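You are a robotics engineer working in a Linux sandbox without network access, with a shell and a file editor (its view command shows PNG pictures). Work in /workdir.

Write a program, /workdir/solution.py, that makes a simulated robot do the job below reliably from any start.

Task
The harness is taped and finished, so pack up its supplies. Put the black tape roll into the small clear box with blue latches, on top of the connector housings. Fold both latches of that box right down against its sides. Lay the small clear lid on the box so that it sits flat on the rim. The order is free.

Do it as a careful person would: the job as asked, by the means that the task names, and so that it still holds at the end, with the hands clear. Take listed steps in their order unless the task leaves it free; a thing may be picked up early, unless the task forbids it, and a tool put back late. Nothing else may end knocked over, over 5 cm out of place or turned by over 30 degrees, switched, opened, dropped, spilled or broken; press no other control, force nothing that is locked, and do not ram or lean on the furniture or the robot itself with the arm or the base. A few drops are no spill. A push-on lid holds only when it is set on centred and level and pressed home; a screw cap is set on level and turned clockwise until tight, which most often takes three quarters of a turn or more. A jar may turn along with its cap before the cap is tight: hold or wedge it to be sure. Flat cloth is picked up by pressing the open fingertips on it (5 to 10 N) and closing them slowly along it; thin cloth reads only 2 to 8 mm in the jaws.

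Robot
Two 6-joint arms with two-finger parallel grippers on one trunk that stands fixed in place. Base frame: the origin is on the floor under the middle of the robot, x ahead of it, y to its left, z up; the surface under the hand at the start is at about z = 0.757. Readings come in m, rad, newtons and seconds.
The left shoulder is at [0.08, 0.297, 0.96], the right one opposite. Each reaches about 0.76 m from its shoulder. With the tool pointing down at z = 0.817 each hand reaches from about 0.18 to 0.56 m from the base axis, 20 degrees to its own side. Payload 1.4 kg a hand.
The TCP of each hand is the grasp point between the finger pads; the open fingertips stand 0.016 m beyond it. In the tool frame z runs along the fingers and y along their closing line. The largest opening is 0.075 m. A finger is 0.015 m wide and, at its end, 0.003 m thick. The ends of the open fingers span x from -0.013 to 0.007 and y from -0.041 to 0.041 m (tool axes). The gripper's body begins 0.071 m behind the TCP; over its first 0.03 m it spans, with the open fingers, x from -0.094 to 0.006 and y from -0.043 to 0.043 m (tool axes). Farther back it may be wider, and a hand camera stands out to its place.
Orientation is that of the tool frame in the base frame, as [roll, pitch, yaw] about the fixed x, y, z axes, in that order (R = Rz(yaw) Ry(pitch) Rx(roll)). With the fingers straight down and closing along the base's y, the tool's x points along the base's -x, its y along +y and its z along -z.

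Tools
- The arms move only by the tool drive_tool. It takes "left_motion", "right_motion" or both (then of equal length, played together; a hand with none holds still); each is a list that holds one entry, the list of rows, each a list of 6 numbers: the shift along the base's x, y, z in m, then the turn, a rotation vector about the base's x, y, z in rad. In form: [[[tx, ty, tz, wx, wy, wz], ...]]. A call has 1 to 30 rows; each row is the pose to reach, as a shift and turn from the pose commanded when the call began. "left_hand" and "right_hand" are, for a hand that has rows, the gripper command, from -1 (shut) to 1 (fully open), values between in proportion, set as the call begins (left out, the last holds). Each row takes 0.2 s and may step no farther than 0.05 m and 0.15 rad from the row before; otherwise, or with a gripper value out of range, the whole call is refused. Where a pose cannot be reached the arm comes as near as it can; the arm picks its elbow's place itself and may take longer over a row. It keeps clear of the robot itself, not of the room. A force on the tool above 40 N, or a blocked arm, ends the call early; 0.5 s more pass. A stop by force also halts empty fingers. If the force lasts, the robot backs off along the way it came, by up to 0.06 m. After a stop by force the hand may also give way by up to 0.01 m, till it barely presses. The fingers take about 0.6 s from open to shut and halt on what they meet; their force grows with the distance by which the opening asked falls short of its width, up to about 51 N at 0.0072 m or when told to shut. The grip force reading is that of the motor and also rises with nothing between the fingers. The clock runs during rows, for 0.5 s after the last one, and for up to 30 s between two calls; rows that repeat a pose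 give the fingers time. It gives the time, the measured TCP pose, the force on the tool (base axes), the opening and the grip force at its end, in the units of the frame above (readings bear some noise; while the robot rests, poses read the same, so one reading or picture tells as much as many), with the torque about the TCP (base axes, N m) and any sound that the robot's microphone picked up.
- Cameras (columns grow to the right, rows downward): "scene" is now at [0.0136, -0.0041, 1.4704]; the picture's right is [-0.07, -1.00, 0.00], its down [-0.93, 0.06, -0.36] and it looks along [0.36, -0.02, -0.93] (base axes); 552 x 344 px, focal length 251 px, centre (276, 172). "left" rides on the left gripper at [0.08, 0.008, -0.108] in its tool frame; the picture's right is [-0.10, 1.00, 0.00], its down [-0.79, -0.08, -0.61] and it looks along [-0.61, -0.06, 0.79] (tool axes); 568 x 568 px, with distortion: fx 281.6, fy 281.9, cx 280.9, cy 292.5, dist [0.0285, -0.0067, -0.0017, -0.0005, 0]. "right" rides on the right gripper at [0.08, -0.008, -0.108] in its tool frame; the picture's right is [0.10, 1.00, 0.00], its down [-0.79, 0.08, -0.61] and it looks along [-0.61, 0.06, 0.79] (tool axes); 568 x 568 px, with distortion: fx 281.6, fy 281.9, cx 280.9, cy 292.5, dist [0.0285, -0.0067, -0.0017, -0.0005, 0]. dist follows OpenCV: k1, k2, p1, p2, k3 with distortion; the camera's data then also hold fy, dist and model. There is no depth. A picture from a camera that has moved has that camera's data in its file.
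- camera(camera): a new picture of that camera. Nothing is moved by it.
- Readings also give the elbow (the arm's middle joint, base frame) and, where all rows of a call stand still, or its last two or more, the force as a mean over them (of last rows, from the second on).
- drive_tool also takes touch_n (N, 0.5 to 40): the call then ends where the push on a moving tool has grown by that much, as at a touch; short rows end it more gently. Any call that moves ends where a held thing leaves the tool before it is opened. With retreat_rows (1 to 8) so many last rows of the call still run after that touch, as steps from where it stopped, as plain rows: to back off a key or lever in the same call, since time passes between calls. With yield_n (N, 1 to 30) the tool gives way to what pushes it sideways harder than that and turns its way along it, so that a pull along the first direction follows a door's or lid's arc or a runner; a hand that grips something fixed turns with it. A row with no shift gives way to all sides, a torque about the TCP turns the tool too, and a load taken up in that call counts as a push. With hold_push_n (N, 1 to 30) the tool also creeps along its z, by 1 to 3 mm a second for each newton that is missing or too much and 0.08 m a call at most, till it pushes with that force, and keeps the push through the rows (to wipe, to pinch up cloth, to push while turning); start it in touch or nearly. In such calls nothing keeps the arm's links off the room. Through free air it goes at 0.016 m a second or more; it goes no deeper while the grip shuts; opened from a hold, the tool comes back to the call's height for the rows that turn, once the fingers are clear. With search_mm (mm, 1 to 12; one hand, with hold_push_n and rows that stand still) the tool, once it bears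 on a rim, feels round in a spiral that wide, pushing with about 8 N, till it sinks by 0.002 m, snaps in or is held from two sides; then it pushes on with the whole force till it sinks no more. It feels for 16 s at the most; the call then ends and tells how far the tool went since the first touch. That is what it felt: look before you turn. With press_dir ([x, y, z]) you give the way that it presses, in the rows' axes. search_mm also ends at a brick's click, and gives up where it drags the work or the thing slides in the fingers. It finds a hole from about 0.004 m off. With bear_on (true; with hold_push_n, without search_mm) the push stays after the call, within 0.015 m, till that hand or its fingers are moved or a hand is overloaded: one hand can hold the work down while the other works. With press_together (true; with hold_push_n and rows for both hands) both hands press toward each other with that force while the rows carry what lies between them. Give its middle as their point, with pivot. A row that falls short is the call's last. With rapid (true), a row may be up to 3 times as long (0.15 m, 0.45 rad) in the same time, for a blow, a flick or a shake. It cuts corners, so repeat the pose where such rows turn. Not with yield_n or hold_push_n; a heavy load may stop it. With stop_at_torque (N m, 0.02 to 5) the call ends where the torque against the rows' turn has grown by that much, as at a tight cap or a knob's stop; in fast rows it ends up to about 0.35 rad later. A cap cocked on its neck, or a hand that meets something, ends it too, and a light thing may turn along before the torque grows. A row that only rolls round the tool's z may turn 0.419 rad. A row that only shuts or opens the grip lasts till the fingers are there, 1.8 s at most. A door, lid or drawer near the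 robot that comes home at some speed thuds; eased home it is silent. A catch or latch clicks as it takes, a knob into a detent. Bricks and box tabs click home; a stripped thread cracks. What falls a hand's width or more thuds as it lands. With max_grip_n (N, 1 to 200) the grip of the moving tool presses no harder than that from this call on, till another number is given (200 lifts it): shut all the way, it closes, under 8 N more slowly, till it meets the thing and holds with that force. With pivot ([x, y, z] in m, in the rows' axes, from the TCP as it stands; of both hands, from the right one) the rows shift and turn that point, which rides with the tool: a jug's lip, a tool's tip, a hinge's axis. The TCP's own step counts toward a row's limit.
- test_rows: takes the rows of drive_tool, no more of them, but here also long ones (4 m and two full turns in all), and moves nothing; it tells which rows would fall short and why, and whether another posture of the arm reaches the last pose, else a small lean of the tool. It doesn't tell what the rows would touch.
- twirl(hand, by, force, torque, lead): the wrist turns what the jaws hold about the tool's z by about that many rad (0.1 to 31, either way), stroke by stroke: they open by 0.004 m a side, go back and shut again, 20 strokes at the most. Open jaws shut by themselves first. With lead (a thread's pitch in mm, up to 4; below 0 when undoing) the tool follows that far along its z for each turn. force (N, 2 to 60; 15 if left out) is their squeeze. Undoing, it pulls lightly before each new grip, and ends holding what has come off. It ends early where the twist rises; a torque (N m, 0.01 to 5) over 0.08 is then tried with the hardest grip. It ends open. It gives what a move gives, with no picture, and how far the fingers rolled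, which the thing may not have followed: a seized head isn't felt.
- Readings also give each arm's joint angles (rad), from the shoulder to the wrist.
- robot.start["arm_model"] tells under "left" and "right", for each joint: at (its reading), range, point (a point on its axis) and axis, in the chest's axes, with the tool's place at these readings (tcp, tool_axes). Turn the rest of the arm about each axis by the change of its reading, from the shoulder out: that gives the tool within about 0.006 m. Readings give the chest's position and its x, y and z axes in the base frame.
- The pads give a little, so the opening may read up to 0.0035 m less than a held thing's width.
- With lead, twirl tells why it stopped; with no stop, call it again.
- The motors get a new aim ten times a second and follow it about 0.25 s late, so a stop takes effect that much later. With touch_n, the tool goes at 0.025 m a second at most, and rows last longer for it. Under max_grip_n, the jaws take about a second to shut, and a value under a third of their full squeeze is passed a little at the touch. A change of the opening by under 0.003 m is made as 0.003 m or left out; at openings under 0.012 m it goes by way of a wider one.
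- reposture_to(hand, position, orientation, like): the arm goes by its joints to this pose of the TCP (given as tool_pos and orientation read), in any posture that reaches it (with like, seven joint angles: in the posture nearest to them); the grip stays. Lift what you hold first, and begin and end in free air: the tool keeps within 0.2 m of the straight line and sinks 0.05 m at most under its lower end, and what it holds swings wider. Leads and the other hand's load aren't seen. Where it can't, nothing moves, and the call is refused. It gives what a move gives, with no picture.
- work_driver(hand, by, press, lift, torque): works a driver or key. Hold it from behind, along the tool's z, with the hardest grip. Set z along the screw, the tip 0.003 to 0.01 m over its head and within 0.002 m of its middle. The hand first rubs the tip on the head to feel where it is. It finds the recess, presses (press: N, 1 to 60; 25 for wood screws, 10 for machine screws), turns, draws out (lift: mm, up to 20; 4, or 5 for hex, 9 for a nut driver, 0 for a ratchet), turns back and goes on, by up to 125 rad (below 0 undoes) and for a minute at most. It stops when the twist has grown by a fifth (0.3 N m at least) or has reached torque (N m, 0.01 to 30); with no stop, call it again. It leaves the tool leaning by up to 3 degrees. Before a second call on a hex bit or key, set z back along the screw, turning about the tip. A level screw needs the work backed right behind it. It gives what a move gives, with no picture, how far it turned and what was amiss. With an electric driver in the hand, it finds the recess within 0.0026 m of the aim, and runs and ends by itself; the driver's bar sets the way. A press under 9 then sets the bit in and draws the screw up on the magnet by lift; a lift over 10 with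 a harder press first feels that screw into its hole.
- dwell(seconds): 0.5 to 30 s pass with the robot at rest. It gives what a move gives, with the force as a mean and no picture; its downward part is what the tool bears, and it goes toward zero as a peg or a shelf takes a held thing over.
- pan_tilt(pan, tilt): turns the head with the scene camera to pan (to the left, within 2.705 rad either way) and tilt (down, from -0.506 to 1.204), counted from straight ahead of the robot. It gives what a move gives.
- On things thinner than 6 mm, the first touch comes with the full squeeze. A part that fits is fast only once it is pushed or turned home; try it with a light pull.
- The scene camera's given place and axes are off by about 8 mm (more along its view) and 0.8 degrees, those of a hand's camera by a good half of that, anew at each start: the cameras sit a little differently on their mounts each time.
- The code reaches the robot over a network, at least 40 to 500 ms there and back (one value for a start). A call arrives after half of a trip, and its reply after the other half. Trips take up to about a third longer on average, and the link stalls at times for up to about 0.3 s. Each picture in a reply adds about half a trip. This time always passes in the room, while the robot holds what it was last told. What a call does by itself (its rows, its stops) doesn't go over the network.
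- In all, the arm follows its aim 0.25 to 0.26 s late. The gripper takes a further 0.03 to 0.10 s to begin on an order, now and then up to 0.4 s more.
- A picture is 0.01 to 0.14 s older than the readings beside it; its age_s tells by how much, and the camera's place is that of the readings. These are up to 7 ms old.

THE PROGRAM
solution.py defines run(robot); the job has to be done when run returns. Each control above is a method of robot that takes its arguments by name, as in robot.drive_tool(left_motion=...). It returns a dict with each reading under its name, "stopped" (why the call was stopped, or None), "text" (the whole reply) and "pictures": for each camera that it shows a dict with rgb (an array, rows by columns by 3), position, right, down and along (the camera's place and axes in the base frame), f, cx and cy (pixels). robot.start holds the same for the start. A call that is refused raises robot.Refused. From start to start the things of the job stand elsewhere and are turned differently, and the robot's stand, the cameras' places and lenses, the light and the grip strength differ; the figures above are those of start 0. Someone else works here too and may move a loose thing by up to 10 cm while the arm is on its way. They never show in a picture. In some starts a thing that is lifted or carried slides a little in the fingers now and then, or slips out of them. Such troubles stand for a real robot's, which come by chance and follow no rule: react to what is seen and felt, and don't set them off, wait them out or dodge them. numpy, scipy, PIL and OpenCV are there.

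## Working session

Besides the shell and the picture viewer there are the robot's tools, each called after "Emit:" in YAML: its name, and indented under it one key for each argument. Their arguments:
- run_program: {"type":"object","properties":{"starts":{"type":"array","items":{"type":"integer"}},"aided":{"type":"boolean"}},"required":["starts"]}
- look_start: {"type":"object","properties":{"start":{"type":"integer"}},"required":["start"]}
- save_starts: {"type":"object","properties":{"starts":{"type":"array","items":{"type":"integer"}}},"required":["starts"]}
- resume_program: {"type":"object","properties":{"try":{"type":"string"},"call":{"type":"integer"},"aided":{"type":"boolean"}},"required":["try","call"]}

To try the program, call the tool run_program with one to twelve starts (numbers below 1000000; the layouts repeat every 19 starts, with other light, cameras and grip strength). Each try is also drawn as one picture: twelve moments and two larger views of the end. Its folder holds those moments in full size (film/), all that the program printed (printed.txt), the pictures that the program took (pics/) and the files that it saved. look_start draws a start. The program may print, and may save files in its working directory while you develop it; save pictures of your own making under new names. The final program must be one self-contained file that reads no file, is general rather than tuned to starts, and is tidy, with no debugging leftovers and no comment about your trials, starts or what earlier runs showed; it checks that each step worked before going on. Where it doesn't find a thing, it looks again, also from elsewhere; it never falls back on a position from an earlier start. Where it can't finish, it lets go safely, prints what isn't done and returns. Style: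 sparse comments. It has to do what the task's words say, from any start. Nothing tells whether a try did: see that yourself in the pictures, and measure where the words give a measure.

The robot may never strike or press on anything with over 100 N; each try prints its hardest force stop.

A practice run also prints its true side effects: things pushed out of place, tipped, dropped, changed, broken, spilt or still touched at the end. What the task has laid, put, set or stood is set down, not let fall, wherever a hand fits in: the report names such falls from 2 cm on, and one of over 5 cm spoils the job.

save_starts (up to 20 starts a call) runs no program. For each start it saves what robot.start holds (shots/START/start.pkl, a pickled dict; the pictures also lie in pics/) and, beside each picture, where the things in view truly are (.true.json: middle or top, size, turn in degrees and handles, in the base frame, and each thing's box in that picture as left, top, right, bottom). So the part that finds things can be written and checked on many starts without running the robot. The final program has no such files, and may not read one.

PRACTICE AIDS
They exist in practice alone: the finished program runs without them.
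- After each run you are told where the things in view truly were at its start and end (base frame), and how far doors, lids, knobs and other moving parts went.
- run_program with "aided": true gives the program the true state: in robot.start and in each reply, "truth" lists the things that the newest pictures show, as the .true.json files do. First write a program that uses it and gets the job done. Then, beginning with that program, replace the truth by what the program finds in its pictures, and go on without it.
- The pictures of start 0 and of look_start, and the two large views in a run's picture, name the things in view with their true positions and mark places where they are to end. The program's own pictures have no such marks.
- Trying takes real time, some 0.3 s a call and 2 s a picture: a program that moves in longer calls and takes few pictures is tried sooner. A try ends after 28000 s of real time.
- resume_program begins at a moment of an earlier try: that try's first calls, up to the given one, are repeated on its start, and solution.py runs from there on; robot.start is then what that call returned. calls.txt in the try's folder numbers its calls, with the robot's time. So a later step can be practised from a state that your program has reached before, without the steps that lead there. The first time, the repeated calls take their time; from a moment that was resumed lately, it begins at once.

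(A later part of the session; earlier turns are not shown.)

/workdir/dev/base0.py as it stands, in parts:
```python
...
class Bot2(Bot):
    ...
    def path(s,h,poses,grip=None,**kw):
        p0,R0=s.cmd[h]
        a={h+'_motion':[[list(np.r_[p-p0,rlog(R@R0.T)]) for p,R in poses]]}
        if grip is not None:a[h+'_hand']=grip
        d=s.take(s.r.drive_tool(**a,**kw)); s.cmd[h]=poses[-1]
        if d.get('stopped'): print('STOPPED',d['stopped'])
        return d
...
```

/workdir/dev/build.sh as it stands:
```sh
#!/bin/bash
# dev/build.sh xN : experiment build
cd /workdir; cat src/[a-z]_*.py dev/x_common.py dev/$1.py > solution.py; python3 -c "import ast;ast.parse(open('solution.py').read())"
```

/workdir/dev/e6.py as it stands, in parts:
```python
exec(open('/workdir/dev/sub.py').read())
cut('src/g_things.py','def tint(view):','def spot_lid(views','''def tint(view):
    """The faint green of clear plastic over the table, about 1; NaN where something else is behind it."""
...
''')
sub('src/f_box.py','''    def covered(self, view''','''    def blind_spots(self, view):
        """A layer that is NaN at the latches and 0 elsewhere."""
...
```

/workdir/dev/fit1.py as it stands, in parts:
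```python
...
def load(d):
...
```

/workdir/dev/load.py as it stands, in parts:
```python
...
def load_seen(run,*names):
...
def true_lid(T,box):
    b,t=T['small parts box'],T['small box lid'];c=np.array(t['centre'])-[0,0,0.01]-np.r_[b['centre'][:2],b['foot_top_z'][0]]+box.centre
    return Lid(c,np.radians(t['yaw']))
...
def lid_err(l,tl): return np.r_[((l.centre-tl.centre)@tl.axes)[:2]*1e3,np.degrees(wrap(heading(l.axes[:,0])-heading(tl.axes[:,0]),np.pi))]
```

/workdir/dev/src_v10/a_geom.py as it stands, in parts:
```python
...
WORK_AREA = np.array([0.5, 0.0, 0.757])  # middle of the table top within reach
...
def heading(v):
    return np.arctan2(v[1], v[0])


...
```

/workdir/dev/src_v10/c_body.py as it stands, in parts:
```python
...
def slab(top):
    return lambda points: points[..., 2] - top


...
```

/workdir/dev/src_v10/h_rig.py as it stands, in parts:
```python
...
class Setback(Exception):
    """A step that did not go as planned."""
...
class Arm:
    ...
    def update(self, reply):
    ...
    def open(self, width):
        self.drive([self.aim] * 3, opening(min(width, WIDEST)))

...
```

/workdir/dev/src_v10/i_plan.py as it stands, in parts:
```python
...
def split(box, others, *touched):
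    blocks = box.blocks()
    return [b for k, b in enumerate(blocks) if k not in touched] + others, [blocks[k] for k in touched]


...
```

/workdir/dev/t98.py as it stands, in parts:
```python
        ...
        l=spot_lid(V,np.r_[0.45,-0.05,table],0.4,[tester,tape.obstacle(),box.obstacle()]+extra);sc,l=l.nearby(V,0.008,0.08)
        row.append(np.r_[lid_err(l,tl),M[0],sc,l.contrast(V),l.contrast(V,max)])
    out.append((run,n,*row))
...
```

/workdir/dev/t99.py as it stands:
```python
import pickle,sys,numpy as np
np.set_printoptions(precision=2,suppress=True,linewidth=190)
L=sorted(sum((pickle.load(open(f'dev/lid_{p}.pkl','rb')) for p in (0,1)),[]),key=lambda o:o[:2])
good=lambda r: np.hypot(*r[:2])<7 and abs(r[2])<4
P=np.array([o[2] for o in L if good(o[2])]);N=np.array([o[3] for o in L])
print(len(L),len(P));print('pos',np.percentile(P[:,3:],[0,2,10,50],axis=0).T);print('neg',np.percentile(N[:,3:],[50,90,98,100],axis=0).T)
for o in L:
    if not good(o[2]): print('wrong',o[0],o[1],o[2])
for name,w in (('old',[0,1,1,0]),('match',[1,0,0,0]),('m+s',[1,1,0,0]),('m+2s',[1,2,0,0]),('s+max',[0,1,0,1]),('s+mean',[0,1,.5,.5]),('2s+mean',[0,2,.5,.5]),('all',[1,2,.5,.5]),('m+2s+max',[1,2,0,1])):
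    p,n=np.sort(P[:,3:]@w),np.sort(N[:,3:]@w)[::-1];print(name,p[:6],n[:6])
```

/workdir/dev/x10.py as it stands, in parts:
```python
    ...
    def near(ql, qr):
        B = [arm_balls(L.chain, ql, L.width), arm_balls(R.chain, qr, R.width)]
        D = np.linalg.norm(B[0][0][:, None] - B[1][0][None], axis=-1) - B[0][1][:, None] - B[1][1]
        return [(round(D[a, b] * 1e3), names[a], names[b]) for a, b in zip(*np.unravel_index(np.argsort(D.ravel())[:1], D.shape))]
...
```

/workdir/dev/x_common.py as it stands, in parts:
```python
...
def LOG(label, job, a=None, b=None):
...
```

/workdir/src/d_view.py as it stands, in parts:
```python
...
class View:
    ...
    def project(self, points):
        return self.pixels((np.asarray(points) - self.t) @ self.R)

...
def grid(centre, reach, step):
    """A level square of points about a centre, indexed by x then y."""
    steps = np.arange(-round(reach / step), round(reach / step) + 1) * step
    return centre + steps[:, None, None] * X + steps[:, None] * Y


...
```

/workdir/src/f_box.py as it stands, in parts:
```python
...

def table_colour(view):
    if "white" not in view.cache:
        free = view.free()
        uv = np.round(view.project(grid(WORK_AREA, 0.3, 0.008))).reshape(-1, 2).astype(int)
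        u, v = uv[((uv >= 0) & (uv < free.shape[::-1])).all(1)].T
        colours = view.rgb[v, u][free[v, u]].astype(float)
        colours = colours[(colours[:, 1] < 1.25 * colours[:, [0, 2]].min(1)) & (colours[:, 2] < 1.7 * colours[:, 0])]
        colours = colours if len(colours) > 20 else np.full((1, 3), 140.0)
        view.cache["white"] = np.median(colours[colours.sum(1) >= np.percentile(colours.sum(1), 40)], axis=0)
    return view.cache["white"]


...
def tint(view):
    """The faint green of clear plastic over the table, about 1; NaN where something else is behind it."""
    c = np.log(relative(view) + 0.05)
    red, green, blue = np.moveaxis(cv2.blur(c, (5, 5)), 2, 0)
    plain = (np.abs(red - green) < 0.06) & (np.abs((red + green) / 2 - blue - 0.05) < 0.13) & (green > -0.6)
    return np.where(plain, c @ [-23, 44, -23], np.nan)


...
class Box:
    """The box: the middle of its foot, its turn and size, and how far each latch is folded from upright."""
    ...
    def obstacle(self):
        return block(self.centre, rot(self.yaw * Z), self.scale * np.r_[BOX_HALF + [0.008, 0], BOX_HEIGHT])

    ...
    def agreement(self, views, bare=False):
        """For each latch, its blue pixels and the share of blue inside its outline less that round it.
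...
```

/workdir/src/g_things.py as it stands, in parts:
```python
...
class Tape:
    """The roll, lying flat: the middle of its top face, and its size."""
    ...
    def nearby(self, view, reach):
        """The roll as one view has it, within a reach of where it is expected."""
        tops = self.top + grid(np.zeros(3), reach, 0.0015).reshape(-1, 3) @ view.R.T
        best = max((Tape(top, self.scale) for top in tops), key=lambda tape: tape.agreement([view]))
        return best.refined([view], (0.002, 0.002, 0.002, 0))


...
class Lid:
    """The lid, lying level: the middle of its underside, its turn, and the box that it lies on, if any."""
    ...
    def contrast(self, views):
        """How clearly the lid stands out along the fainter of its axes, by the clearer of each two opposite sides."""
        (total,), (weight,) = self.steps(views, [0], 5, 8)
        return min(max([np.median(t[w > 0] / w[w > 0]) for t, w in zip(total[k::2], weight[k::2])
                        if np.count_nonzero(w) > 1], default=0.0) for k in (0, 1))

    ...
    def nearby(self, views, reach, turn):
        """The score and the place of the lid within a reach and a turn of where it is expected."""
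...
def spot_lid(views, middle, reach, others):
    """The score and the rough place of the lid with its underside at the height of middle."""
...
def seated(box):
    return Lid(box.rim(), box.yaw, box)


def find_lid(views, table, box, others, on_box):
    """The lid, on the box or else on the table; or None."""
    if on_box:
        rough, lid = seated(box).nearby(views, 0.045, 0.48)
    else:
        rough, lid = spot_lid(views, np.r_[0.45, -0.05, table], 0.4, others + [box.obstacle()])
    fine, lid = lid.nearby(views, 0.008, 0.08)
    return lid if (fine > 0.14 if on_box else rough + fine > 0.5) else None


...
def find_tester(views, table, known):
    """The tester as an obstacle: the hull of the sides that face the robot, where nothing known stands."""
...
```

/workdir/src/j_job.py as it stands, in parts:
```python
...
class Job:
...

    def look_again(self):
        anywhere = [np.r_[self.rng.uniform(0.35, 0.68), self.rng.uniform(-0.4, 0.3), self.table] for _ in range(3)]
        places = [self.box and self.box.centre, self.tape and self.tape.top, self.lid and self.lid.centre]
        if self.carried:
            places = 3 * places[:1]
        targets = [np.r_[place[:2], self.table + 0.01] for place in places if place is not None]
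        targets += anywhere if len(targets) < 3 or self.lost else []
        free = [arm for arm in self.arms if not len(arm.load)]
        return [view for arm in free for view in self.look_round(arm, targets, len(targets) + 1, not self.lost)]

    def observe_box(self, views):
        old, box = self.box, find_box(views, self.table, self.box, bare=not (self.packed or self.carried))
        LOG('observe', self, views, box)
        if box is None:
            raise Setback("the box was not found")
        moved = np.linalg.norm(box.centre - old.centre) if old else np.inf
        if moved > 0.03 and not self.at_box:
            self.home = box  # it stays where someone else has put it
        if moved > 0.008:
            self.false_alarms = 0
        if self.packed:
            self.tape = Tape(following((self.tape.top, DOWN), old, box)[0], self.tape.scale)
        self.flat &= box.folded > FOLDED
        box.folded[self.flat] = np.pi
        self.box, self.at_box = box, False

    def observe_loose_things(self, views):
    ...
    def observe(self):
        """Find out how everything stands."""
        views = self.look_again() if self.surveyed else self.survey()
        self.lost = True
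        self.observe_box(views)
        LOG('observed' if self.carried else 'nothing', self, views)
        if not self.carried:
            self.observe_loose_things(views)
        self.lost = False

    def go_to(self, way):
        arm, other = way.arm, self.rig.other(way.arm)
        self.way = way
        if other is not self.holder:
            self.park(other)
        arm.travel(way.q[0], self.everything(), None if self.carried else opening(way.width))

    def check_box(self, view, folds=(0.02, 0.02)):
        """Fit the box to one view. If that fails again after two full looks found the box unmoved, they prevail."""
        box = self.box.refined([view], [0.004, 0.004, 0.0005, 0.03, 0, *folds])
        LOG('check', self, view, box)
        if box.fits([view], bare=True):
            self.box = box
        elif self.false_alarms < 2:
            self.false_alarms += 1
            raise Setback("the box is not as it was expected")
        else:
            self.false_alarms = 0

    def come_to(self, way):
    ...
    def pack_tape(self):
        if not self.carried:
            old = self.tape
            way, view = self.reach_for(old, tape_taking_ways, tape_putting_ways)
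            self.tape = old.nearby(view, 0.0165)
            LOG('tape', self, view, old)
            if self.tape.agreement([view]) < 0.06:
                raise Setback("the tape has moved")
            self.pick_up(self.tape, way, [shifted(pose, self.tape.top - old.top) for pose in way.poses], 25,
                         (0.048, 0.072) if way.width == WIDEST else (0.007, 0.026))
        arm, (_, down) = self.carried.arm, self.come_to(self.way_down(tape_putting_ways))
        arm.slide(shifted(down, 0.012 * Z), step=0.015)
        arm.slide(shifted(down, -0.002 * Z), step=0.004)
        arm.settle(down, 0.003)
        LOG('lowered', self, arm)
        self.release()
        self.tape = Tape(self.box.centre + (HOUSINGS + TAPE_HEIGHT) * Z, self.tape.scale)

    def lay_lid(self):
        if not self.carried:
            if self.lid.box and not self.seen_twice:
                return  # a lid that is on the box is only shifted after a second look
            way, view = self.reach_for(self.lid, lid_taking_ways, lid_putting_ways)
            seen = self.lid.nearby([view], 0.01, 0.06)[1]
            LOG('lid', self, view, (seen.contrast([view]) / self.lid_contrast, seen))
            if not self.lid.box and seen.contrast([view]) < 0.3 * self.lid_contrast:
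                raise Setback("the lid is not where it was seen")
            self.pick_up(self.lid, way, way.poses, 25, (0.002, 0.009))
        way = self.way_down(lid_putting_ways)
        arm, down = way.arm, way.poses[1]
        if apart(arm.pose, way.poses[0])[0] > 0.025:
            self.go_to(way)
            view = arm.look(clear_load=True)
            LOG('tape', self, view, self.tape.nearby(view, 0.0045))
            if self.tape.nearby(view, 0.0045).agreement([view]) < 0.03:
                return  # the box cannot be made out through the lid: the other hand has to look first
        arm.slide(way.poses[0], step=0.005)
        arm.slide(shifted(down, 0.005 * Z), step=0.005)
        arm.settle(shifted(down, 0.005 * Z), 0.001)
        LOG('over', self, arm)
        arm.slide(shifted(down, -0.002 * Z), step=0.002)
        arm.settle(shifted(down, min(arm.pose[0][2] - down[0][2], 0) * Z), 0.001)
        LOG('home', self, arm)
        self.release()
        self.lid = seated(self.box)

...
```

View /workdir/dev/a.png

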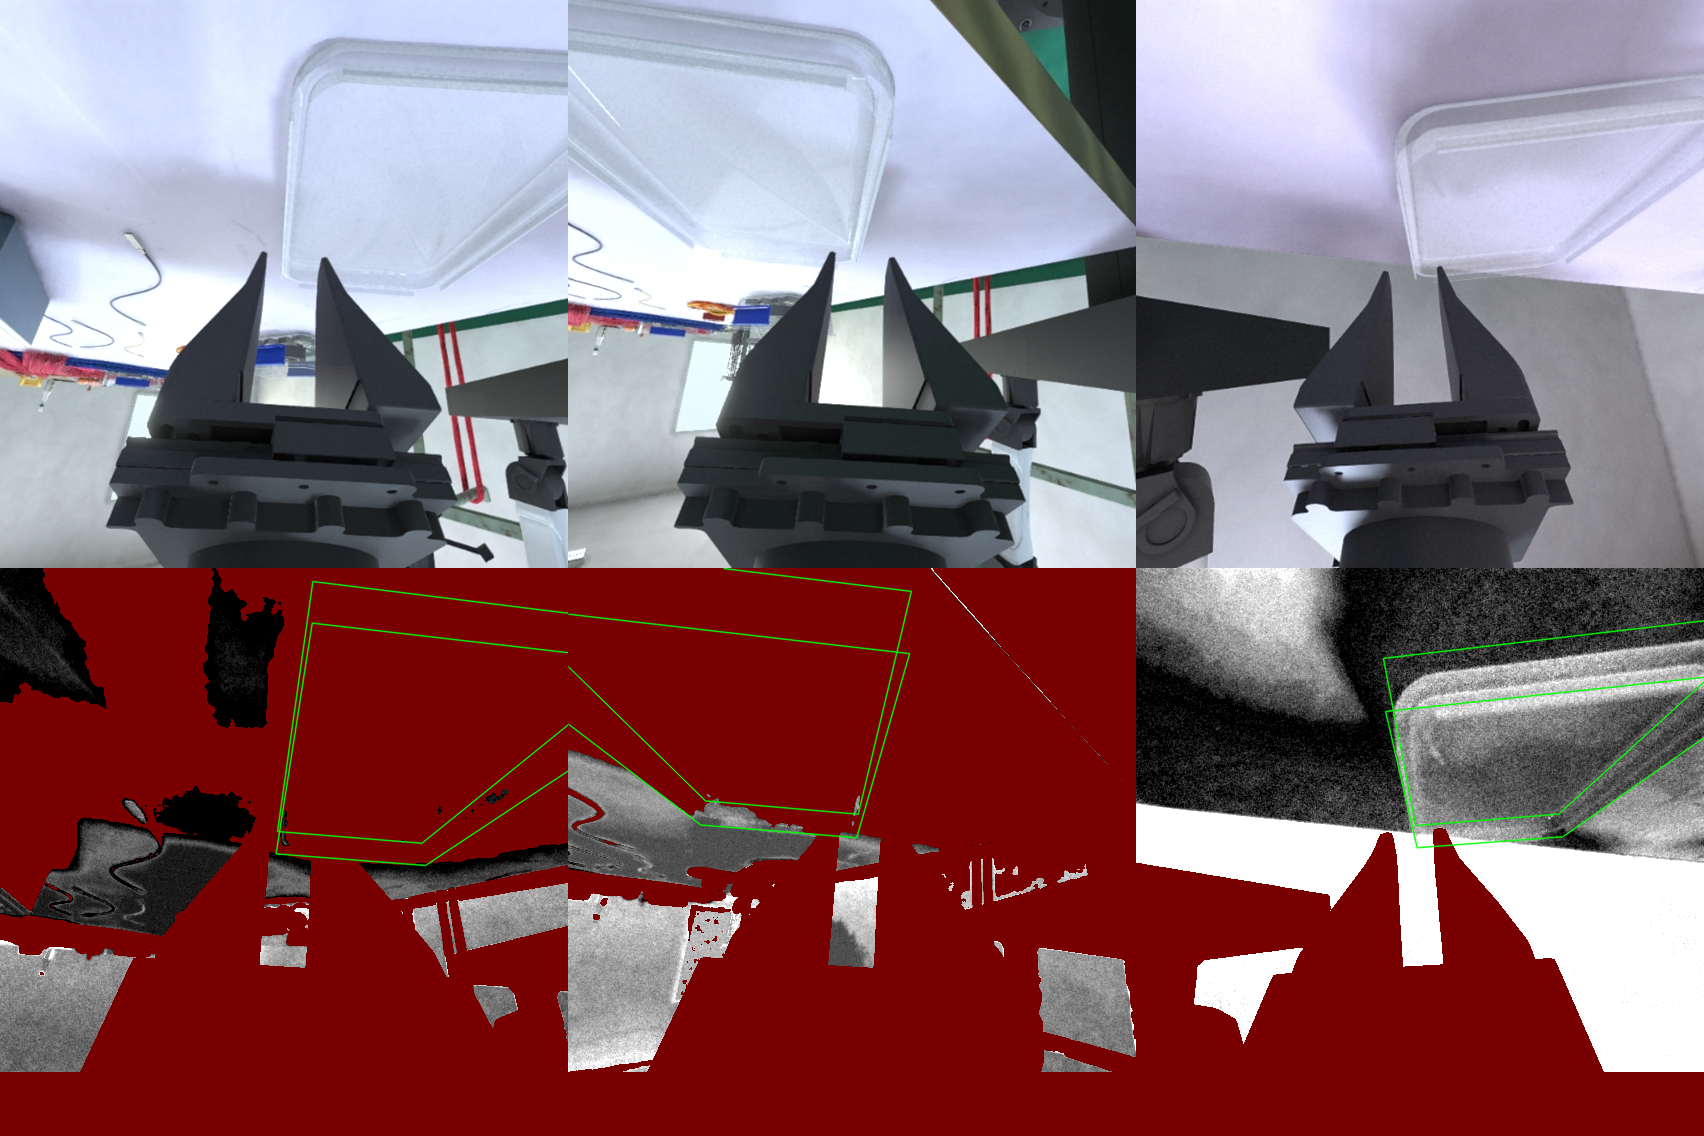

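```bash
cd /workdir && cat > dev/t104.py <<'E'
exec(open('/workdir/dev/load.py').read())
np.set_printoptions(precision=2)
runs=sorted(f.split('/')[1] for f in glob.glob('runs/*/obs0_seen.pkl'))
runs=[r for r in runs if int(r[:3])>=54]
for run in runs:
    fr=[];near=[]
    for label,v,T,O,D in load_seen(run,'obs0')[::2]:
        free=v.free()
        uv=np.round(v.project(grid(WORK_AREA,0.3,0.008))).reshape(-1,2).astype(int)
        u,w=uv[((uv>=0)&(uv<free.shape[::-1])).all(1)].T
        c=v.rgb[w,u][free[w,u]]
        fr.append(np.mean(c.max(1)>=252))
        near.append(np.mean(np.isfinite(tint(v)[w,u][free[w,u]])))
    print(run[:3],run[9:],np.percentile(fr,[50,90,100]),np.percentile(near,[0,50]),end=' | ')
E
timeout 570 python3 dev/t104.py
```

```text
054 200 [0.   0.   0.01] [0.54 0.72] | 054 201 [0. 0. 0.] [0.57 0.71] | 054 202 [0.   0.01 0.02] [0.63 0.73] | 054 203 [0.   0.   0.13] [0.55 0.64] | 054 204 [0. 0. 0.] [0.6  0.69] | 054 205 [0.   0.01 0.01] [0.58 0.67] | 054 206 [0.15 0.38 0.4 ] [0.61 0.7 ] | 054 207 [0. 0. 0.] [0.54 0.66] | 054 208 [0. 0. 0.] [0.48 0.64] | 054 215 [0. 0. 0.] [0.58 0.68] | 061 204 [0. 0. 0.] [0.61 0.69] | 061 209 [0. 0. 0.] [0.59 0.71] | 061 210 [0.   0.02 0.03] [0.6  0.75] | 061 211 [0. 0. 0.] [0.57 0.65] | 061 212 [0.   0.01 0.02] [0.54 0.69] | 061 213 [0.   0.   0.01] [0.54 0.68] | 061 214 [0. 0. 0.] [0.59 0.73] | 061 216 [0.   0.01 0.04] [0.59 0.7 ] | 062 217 [0. 0. 0.] [0.6 0.7] | 062 218 [0. 0. 0.] [0.58 0.69] | 062 219 [0.   0.04 0.15] [0.55 0.72] | 062 220 [0.   0.02 0.02] [0.6  0.71] | 062 221 [0. 0. 0.] [0.65 0.73] | 062 222 [0. 0. 0.] [0.5  0.63] | 062 223 [0. 0. 0.] [0.6  0.67] | 062 224 [0.   0.   0.01] [0.59 0.67] | 062 225 [0. 0. 0.] [0.62 0.67] | 062 226 [0.   0.13 0.3 ] [0.52 0.64] | 066 311 [0.   0.01 0.01] [0.62 0.7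 ] | 066 312 [0. 0. 0.] [0.57 0.69] | 066 317 [0.   0.15 0.31] [0.53 0.62] | 066 318 [0.   0.   0.01] [0.61 0.67] | 066 343 [0.   0.   0.01] [0.6  0.77] | 066 365 [0.   0.01 0.04] [0.53 0.66] | 067 343 [0.   0.   0.01] [0.6  0.77] | 067 400 [0.   0.   0.01] [0.59 0.75] | 067 401 [0.24 0.4  0.48] [0.54 0.64] | 067 402 [0.   0.03 0.08] [0.54 0.71] | 067 403 [0.38 0.48 0.54] [0.41 0.55] | 067 404 [0.   0.   0.01] [0.6  0.69] | 067 405 [0.02 0.11 0.19] [0.56 0.65] | 068 403 [0.39 0.48 0.54] [0.41 0.56] | 068 406 [0.   0.01 0.02] [0.59 0.67] | 068 407 [0.   0.   0.01] [0.56 0.69] | 068 408 [0.   0.01 0.02] [0.6  0.67] | 068 409 [0. 0. 0.] [0.56 0.73] | 068 410 [0.   0.   0.01] [0.58 0.71] | 068 411 [0.01 0.13 0.37] [0.65 0.73] | 068 412 [0.   0.   0.07] [0.54 0.64] | 068 413 [0.02 0.13 0.38] [0.6  0.67] | 068 414 [0.   0.03 0.1 ] [0.56 0.65] | 068 415 [0.   0.18 0.35] [0.61 0.67] | 068 416 [0. 0. 0.] [0.55 0.63] | 069 403 [0.38 0.47 0.56] [0.44 0.56] | 069 406 [0.   0.02 0.04] [0.59 0.67] | 069 407 [0.   0.   0.01] [0.56 0.69] | 069 408 [0.   0.01 0.02] [0.6  0.67] | 069 409 [0. 0. 0.] [0.55 0.73] | 069 410 [0.   0.   0.01] [0.57 0.71] | 
```

```bash
cd /workdir && cat > dev/t105.py <<'E'
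exec(open('/workdir/dev/load.py').read())
np.set_printoptions(precision=2);cv2.setNumThreads(1)
import warnings;warnings.simplefilter('ignore')
old=table_colour,tint
def tc(view):
    if "white" not in view.cache:
        free = view.free() & (view.rgb.max(2) < 250)
        uv = np.round(view.project(grid(WORK_AREA, 0.3, 0.008))).reshape(-1, 2).astype(int)
        u, v = uv[((uv >= 0) & (uv < free.shape[::-1])).all(1)].T
        colours = view.rgb[v, u][free[v, u]].astype(float)
        colours = colours[(colours[:, 1] < 1.25 * colours[:, [0, 2]].min(1)) & (colours[:, 2] < 1.7 * colours[:, 0])]
        colours = colours if len(colours) > 20 else np.full((1, 3), 140.0)
        view.cache["white"] = np.median(colours[colours.sum(1) >= np.percentile(colours.sum(1), 40)], axis=0)
    return view.cache["white"]
def ti(view): return np.where(cv2.blur(view.rgb,(5,5)).max(2)<252,old[1](view),np.nan)
for run in sys.argv[1:]:
  for n in range(22):
    if not os.path.exists(f'runs/{run}/obs{n}_seen.pkl'): break
    A=load_seen(run,'obs%d'%n);S=[s for s in A if s[0]=='obs']
    V=[s[1] for s in S];T,O,D=S[-1][2:]
    if len(V)<7 or not D['job'].get('tape') or not D['tester']: continue
    on=T['small box lid']['centre'][2]-D['table0']>0.02
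    box=Box(None,0);box.__dict__.update(D['job']['box'][1]);table=D['job']['table']
    tester=find_tester([],table,[slab(0)])
    for c,v in zip(tester.__closure__,D['tester']): c.cell_contents=v
    tape=Tape(**D['job']['tape'][1]);tl=true_lid(T,box);row=[];singles=[]
    for table_colour,tint in (old,(tc,old[1]),(tc,ti)):
        for s in A: s[1].cache.clear()
        m,l=seated(box).nearby(V,0.045,0.48) if on else spot_lid(V,np.r_[0.45,-0.05,table],0.4,[tester,tape.obstacle(),box.obstacle()])
        sc,l=l.nearby(V,0.008,0.08);e=lid_err(l,tl)
        row.append('%3.0f %4.1f m%.2f s%.2f b%.2f'%(np.hypot(*e[:2]),e[2],m,sc,box.agreement(V)[1].min()))
        for label,v,T1,O1,D1 in A:
            if label=='lid' and not O1['lid'].on_box:
                l=Lid(O1['lid'].centre,heading(O1['lid'].axes[:,0]));singles.append('%.0f:%.2f'%(np.hypot(*lid_err(l,true_lid(T1,O1['box']))[:2]),l.nearby([v],0.01,0.06)[1].contrast([v])))
    print(run[:3],run[9:],n,'ON' if on else '  ',' | '.join(row),*singles,flush=True)
E
(timeout 570 python3 dev/t105.py 067_start403 > /tmp/o1 & timeout 570 python3 dev/t105.py 069_start403 067_start401 054_start206 > /tmp/o2; wait); cat /tmp/o1 /tmp/o2
```

```text
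067 403 0      2 -0.1 m0.65 s0.30 b0.90 |   3  0.4 m0.53 s0.29 b0.87 |   3 -0.7 m0.86 s0.42 b0.87
067 403 1      2 -0.1 m0.50 s0.37 b0.92 |   2 -0.1 m0.50 s0.37 b0.91 |   1  1.6 m0.92 s0.54 b0.91
067 403 2      2 -0.1 m0.71 s0.28 b0.91 |   2 -0.1 m0.80 s0.29 b0.94 |   3  0.4 m0.86 s0.48 b0.94
067 403 3      1 -0.7 m0.43 s0.12 b0.96 |   1 -0.7 m0.33 s0.22 b0.97 |   2  0.4 m0.52 s0.39 b0.97
067 403 4      3 -0.1 m0.40 s0.26 b0.91 |   3  0.4 m0.85 s0.33 b0.94 |  42  0.4 m0.51 s-0.01 b0.94
067 403 5      2  1.0 m0.53 s0.17 b0.91 |  74  6.8 m0.24 s0.00 b0.91 |   2  0.4 m0.90 s0.34 b0.91
067 403 6     29 -0.7 m0.43 s0.03 b0.92 |   2  1.0 m0.44 s0.32 b0.91 |   1 -0.1 m0.44 s0.41 b0.91
067 403 7      2  1.0 m0.38 s0.03 b0.93 |   1  1.0 m0.60 s0.21 b0.95 |   3  1.0 m0.58 s0.39 b0.95
067 403 8      1  1.6 m0.55 s0.29 b0.93 |   1 -0.1 m0.40 s0.22 b0.93 |   2  0.4 m0.88 s0.41 b0.93
067 403 9      1 -0.1 m0.64 s0.36 b0.97 |   1 -0.1 m0.64 s0.37 b0.96 |   2  0.4 m0.96 s0.46 b0.96
067 403 10      3 -1.8 m0.37 s0.11 b0.90 |   2 -0.1 m0.41 s0.19 b0.94 |   2  0.4 m0.63 s0.37 b0.94
067 403 11      1 -0.7 m0.34 s0.26 b0.89 |   2 -0.1 m0.30 s0.27 b0.93 |   1 -0.1 m0.61 s0.38 b0.93
067 403 12      1 -0.1 m0.42 s0.12 b0.93 |   2 -0.7 m0.46 s0.12 b0.95 |   2 -0.1 m0.70 s0.44 b0.95
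067 403 13      3 -0.1 m0.66 s0.14 b0.93 |   2  1.0 m0.51 s0.21 b0.95 |   4  0.4 m0.65 s0.39 b0.95
067 403 14      2  0.4 m0.90 s0.39 b0.95 |   2 -0.1 m0.75 s0.28 b0.94 |   1  0.4 m0.64 s0.47 b0.94
067 403 15 ON   2  0.5 m0.23 s0.23 b0.78 |   2 -3.0 m0.18 s0.20 b0.90 |   2  1.0 m0.41 s0.43 b0.90 2:0.71 2:0.72 2:0.72
069 403 0      2 -0.1 m0.96 s0.35 b0.90 |   2 -0.1 m0.77 s0.32 b0.87 |   3 -0.1 m0.82 s0.45 b0.87
069 403 1      2 -0.1 m0.55 s0.31 b0.93 |   2  0.4 m0.67 s0.31 b0.92 |   2  0.4 m0.76 s0.44 b0.92
069 403 2      2 -3.0 m0.43 s0.19 b0.97 |   2 -3.0 m0.43 s0.19 b0.97 |   2 -0.1 m0.88 s0.40 b0.97
069 403 3      1 -0.1 m1.07 s0.42 b0.92 |   1 -0.1 m1.09 s0.42 b0.95 |   1 -0.1 m0.79 s0.36 b0.95 2:0.00 2:0.66 2:0.00
069 403 4    468  7.9 m0.28 s0.07 b0.92 |   2 -0.1 m0.36 s0.29 b0.95 |   1  0.4 m0.92 s0.45 b0.95 1:0.01 1:0.75 1:0.59
069 403 5     24  2.7 m0.40 s0.03 b0.89 | 515 -63.1 m0.38 s-0.06 b0.95 |   2 -0.1 m0.40 s0.34 b0.95
069 403 6      3  1.0 m0.47 s0.44 b0.93 |   3  0.4 m0.43 s0.38 b0.95 |   3  1.0 m0.50 s0.46 b0.95
069 403 7 ON  12  0.6 m0.10 s0.16 b0.87 |  16 -2.9 m0.12 s0.17 b0.93 |   0 -0.0 m0.27 s0.30 b0.93 3:1.00 3:1.00 3:1.00
069 403 8 ON   1  0.0 m0.23 s0.24 b0.90 |   1  0.0 m0.24 s0.24 b0.94 |   1  0.0 m0.29 s0.31 b0.94
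067 401 0      1  0.7 m0.97 s0.41 b0.79 |   1  0.7 m1.02 s0.42 b0.78 |   1  0.7 m1.02 s0.42 b0.78
067 401 1      1  0.1 m0.96 s0.36 b0.95 |   1  0.1 m0.97 s0.36 b0.95 |   0  0.1 m0.91 s0.37 b0.95
067 401 2      1  0.1 m1.16 s0.54 b0.95 |   1  0.1 m1.16 s0.54 b0.95 |   1  0.1 m1.16 s0.54 b0.95
067 401 3      3  0.7 m1.09 s0.46 b0.96 |   3  0.7 m1.11 s0.46 b0.95 |   3  0.7 m1.11 s0.46 b0.95
067 401 4      2 -0.4 m1.07 s0.51 b0.95 |   2 -0.4 m1.08 s0.51 b0.95 |   2 -0.4 m1.08 s0.51 b0.95 3:1.00 3:1.00 3:1.00
067 401 5 ON   2 -0.7 m0.32 s0.36 b0.89 |   2 -0.7 m0.32 s0.36 b0.89 |   1 -0.1 m0.43 s0.47 b0.89 2:1.00 2:1.00 2:1.00
054 206 0      1  0.2 m0.90 s0.42 b0.85 |   1  0.2 m0.91 s0.42 b0.85 |   1  0.2 m0.89 s0.43 b0.85
054 206 1      1 -0.9 m1.13 s0.50 b0.93 |   1 -0.9 m1.12 s0.50 b0.93 |   1 -0.9 m1.11 s0.49 b0.93
054 206 2      1 -0.4 m1.15 s0.54 b0.94 |   1 -0.4 m1.15 s0.54 b0.94 |   1 -0.4 m1.16 s0.55 b0.94
054 206 3      1 -0.9 m0.90 s0.45 b0.92 |   1 -0.9 m0.90 s0.45 b0.91 |   1 -0.4 m0.90 s0.45 b0.91
054 206 4 ON   1 -0.9 m0.48 s0.50 b0.91 |   1 -0.9 m0.47 s0.48 b0.91 |   1 -0.4 m0.50 s0.51 b0.91 1:0.96 1:0.96 1:0.96
```

```bash
cd /workdir && python3 - <<'E'
def sub(p,a,b):
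    s=open(p).read(); assert s.count(a)==1,(p,a); open(p,'w').write(s.replace(a,b))
p='src/f_box.py'
sub(p,"        free = view.free()\n","        free = view.free() & ~overexposed(view)\n")
sub(p,"def table_colour(view):",'''def overexposed(view):
    return cv2.blur(view.rgb, (5, 5)).max(2) > 251


def table_colour(view):''')
sub(p,"np.where(plain, c @","np.where(plain & ~overexposed(view), c @")
p='src/g_things.py'
sub(p,"(fine > 0.14 if on_box else rough + fine > 0.5) else None","fine > 0.14 and (on_box or rough + fine > 0.48) else None")
sub(p,"default=0.0) for k in (0, 1))","default=1.0) for k in (0, 1))")
p='src/j_job.py'
sub(p,'''    def look_again(self):
        anywhere = [np.r_[self.rng.uniform(0.35, 0.68), self.rng.uniform(-0.4, 0.3), self.table] for _ in range(3)]
        places = [self.box and self.box.centre, self.tape and self.tape.top, self.lid and self.lid.centre]
        if self.carried:
            places = 3 * places[:1]
''','''    def places(self):
        return [self.box and self.box.centre, self.tape and self.tape.top, self.lid and self.lid.centre]

    def look_again(self):
        anywhere = [np.r_[self.rng.uniform(0.35, 0.68), self.rng.uniform(-0.4, 0.3), self.table] for _ in range(3)]
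        places = 3 * [self.box.centre] if self.carried else self.places()
''')
sub(p,'''        moved = np.linalg.norm(box.centre - old.centre) if old else np.inf
        if moved > 0.03 and not self.at_box:
            self.home = box  # it stays where someone else has put it
        if moved > 0.008:
            self.false_alarms = 0
''','''        if not old or (np.linalg.norm(box.centre - old.centre) > 0.03 and not self.at_box):
            self.home = box  # it stays where someone else has put it
''')
sub(p,'''        self.lost = True
        self.observe_box(views)
''','''        before, self.lost = self.places(), True
        self.observe_box(views)
''')
sub(p,'''            self.observe_loose_things(views)
        self.lost = False
''','''            self.observe_loose_things(views)
        if any(old is None or np.linalg.norm(new - old) > 0.008 for old, new in zip(before, self.places())):
            self.false_alarms = 0
        self.lost = False

    def doubt(self, what):
        """A single view disagrees. If that comes again after two full looks found nothing moved, they prevail."""
        self.false_alarms = (self.false_alarms + 1) % 3
        if self.false_alarms:
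            raise Setback(what)
''')
sub(p,'''        """Fit the box to one view. If that fails again after two full looks found the box unmoved, they prevail."""
''','')
sub(p,'''        elif self.false_alarms < 2:
            self.false_alarms += 1
            raise Setback("the box is not as it was expected")
        else:
            self.false_alarms = 0
''','''        else:
            self.doubt("the box is not as it was expected")
''')
sub(p,'''            self.tape = old.nearby(view, 0.0165)
            LOG('tape', self, view, old)
            if self.tape.agreement([view]) < 0.06:
                raise Setback("the tape has moved")
''','''            seen = old.nearby(view, 0.0165)
            LOG('tape', self, view, seen)
            if seen.agreement([view]) > 0.06:
                self.tape = seen
            else:
                self.doubt("the tape is not where it was seen")
''')
sub(p,'''                raise Setback("the lid is not where it was seen")''','''                self.doubt("the lid is not where it was seen")''')
E
cat dev/t92.py dev/t93.py | head -60; sed -i 's/l=spot_lid(V,\(.*\)+extra);sc/_,l=spot_lid(V,\1+extra);sc/; s/l.contrast(V),l.contrast(V,max)/l.contrast(V),l.contrast(V)/' dev/t98.py; grep -n spot_lid dev/t98.py
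```

```text
# regression of find_box on all saved observations.  usage: t92.py tag part mode
exec(open('/workdir/dev/load.py').read())
tag,part,mode=sys.argv[1],int(sys.argv[2]),sys.argv[3]
cv2.setNumThreads(1)
runs=sorted(f.split('/')[1] for f in glob.glob('runs/*/obs0_seen.pkl'))
runs=[r for r in runs if int(r[:3])>=int(os.environ.get('FROM',54))][part::2]
out=[]
for run in runs:
    for n in range(0,22):
        if not os.path.exists(f'runs/{run}/obs{n}_seen.pkl'): continue
        if run=='066_start318' and n>4: continue
        S=[s for s in load_seen(run,'obs%d'%n) if s[0]=='obs']
        if not S: continue
        V=[s[1] for s in S];T,O,D=S[-1][2:]
        if 'job' not in D or 'table' not in D['job']: continue
        loaded=any(len(v.load) for v in V)
        if os.environ.get('NOLOAD'): V=[v for v in V if not len(v.load)]
        exp=O.get('box'); table=D['job']['table']
        tb=true_box(T,D,exp or Box(None,0))
        packed=bool(D['job'].get('packed'))
        if packed: exp=Box(exp.centre,exp.yaw,exp.scale,(np.pi,np.pi))
        if mode=='blind' and exp: exp=Box(exp.centre+[0.06,0.05,0],exp.yaw+0.3,exp.scale,(np.pi,np.pi) if packed or tb.folded.min()<1 else (0,0))
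        t0=time.time(); b=find_box(V,table,exp,not packed) if V else None; dt=time.time()-t0
        covered=abs(T['small box lid']['centre'][2]-D['table0']-0.065)<0.004
        if b is None: out.append((run,n,loaded,covered,None,dt)); continue
        tb=true_box(T,D,b)
        out.append((run,n,loaded,covered,np.r_[(b.centre-tb.centre)[:2]*1e3,(b.centre[2]-table)*1e3,np.degrees(b.yaw-tb.yaw),b.scale*100,np.degrees(b.folded-tb.folded),100*b.agreement(V)[1]],dt))
pickle.dump(out,open(f'dev/reg_{tag}_{mode}_{part}.pkl','wb'))
import pickle,sys,numpy as np
np.set_printoptions(precision=1,suppress=True,linewidth=190)
for name in sys.argv[1:]:
    L=sorted(sum((pickle.load(open(f'dev/reg_{name}_{p}.pkl','rb')) for p in (0,1)),[]),key=lambda o:o[:2])
    E=np.array([o[4] for o in L if o[4] is not None])
    print('==',name,len(L),'none',sum(o[4] is None for o in L),'time %.1f'%np.mean([o[5] for o in L]),'med|e|',np.median(np.abs(E),0),'p95',np.percentile(np.abs(E),95,0)[:7])
    F=np.array([o[4] for o in L if o[4] is not None and o[1]==0]); print('  first: z %.1f+-%.1f scale %.1f+-%.1f'%(F[:,2].mean(),F[:,2].std(),F[:,4].mean(),F[:,4].std()))
    bad=[o for o in L if o[4] is None or np.hypot(*o[4][:2])>6 or abs(o[4][2])>4 or abs(o[4][3])>3 or np.abs(o[4][5:7]).max()>20]
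    print('  bad',len(bad))
    for o in bad[:22]: print('  ',o[0][1:3]+'_'+o[0][9:],o[1],'L'*o[2]+'C'*o[3],o[4])
21:        _,l=spot_lid(V,np.r_[0.45,-0.05,table],0.4,[tester,tape.obstacle(),box.obstacle()]+extra);sc,l=l.nearby(V,0.008,0.08)
```

```bash
cd /workdir && (for p in 0 1; do (NOLOAD=1 python3 dev/t92.py v11 $p seen; python3 dev/t98.py $p) > /tmp/reg$p.log 2>&1 & done; wait); tail -3 /tmp/reg0.log /tmp/reg1.log 2>/dev/null; python3 dev/t93.py v11_seen; python3 dev/t99.py
```

```text
Still running in the background as job /tmp/bash_jobs.1000/ed455921d6c2 (pid 6305).
```

```bash
cat /tmp/bash_jobs.1000/ed455921d6c2/stdout /tmp/bash_jobs.1000/ed455921d6c2/stderr
```

```text
== v11_seen 306 none 0 time 2.9 med|e| [ 0.5  0.4  0.6  0.3 99.6  0.3  0.4 94.3 94. ] p95 [  1.8   1.2   2.1   0.8 100.4   6.1   5.1]
  first: z -0.1+-0.7 scale 99.4+-0.3
  bad 3
   62_226 1  [ 0.1 -0.5  0.9  0.8 99.6 22.  -2.3 93.6 93.8]
   66_343 14 L [  5.9  -2.8  -2.2  -0.9 100.2 -22.1  13.6  64.4  99.2]
   69_406 1  [-0.5  0.2  0.5  0.1 99.8 -1.1 31.  90.8 91.4]
237 235
pos [[0.24 0.44 0.68 0.96]
 [0.21 0.31 0.37 0.48]
 [0.54 0.62 0.77 0.93]
 [0.54 0.62 0.77 0.93]]
neg [[0.24 0.3  0.35 0.5 ]
 [0.03 0.15 0.23 0.37]
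 [0.07 0.41 0.95 1.  ]
 [0.07 0.41 0.95 1.  ]]
wrong 061_start210 1 [-4.51  9.3  -0.28  0.81  0.38  0.85  0.85]
wrong 067_start403 4 [ -2.53 -41.68   0.45   0.5   -0.01  -0.    -0.  ]
old [0.79 0.81 0.82 0.86 0.93 0.99] [1.37 1.2  1.17 1.17 1.15 1.12]
match [0.24 0.36 0.36 0.37 0.41 0.45] [0.5  0.49 0.4  0.36 0.35 0.35]
m+s [0.44 0.61 0.68 0.69 0.69 0.72] [0.67 0.53 0.53 0.52 0.51 0.51]
m+2s [0.65 0.84 0.95 0.99 1.02 1.03] [1.04 0.8  0.76 0.74 0.69 0.68]
s+max [0.79 0.81 0.82 0.86 0.93 0.99] [1.37 1.2  1.17 1.17 1.15 1.12]
s+mean [0.79 0.81 0.82 0.86 0.93 0.99] [1.37 1.2  1.17 1.17 1.15 1.12]
2s+mean [0.99 1.06 1.08 1.13 1.26 1.32] [1.75 1.42 1.39 1.34 1.33 1.32]
all [1.23 1.42 1.53 1.54 1.79 1.95] [2.04 1.65 1.62 1.61 1.59 1.55]
m+2s+max [1.23 1.42 1.53 1.54 1.79 1.95] [2.04 1.65 1.62 1.61 1.59 1.55]
```

```bash
cd /workdir && rm -rf runs/068_start40[36789]/*.pkl runs/068_start410/*.pkl; bash dev/build.sh x12
```

```text
(no output)
```

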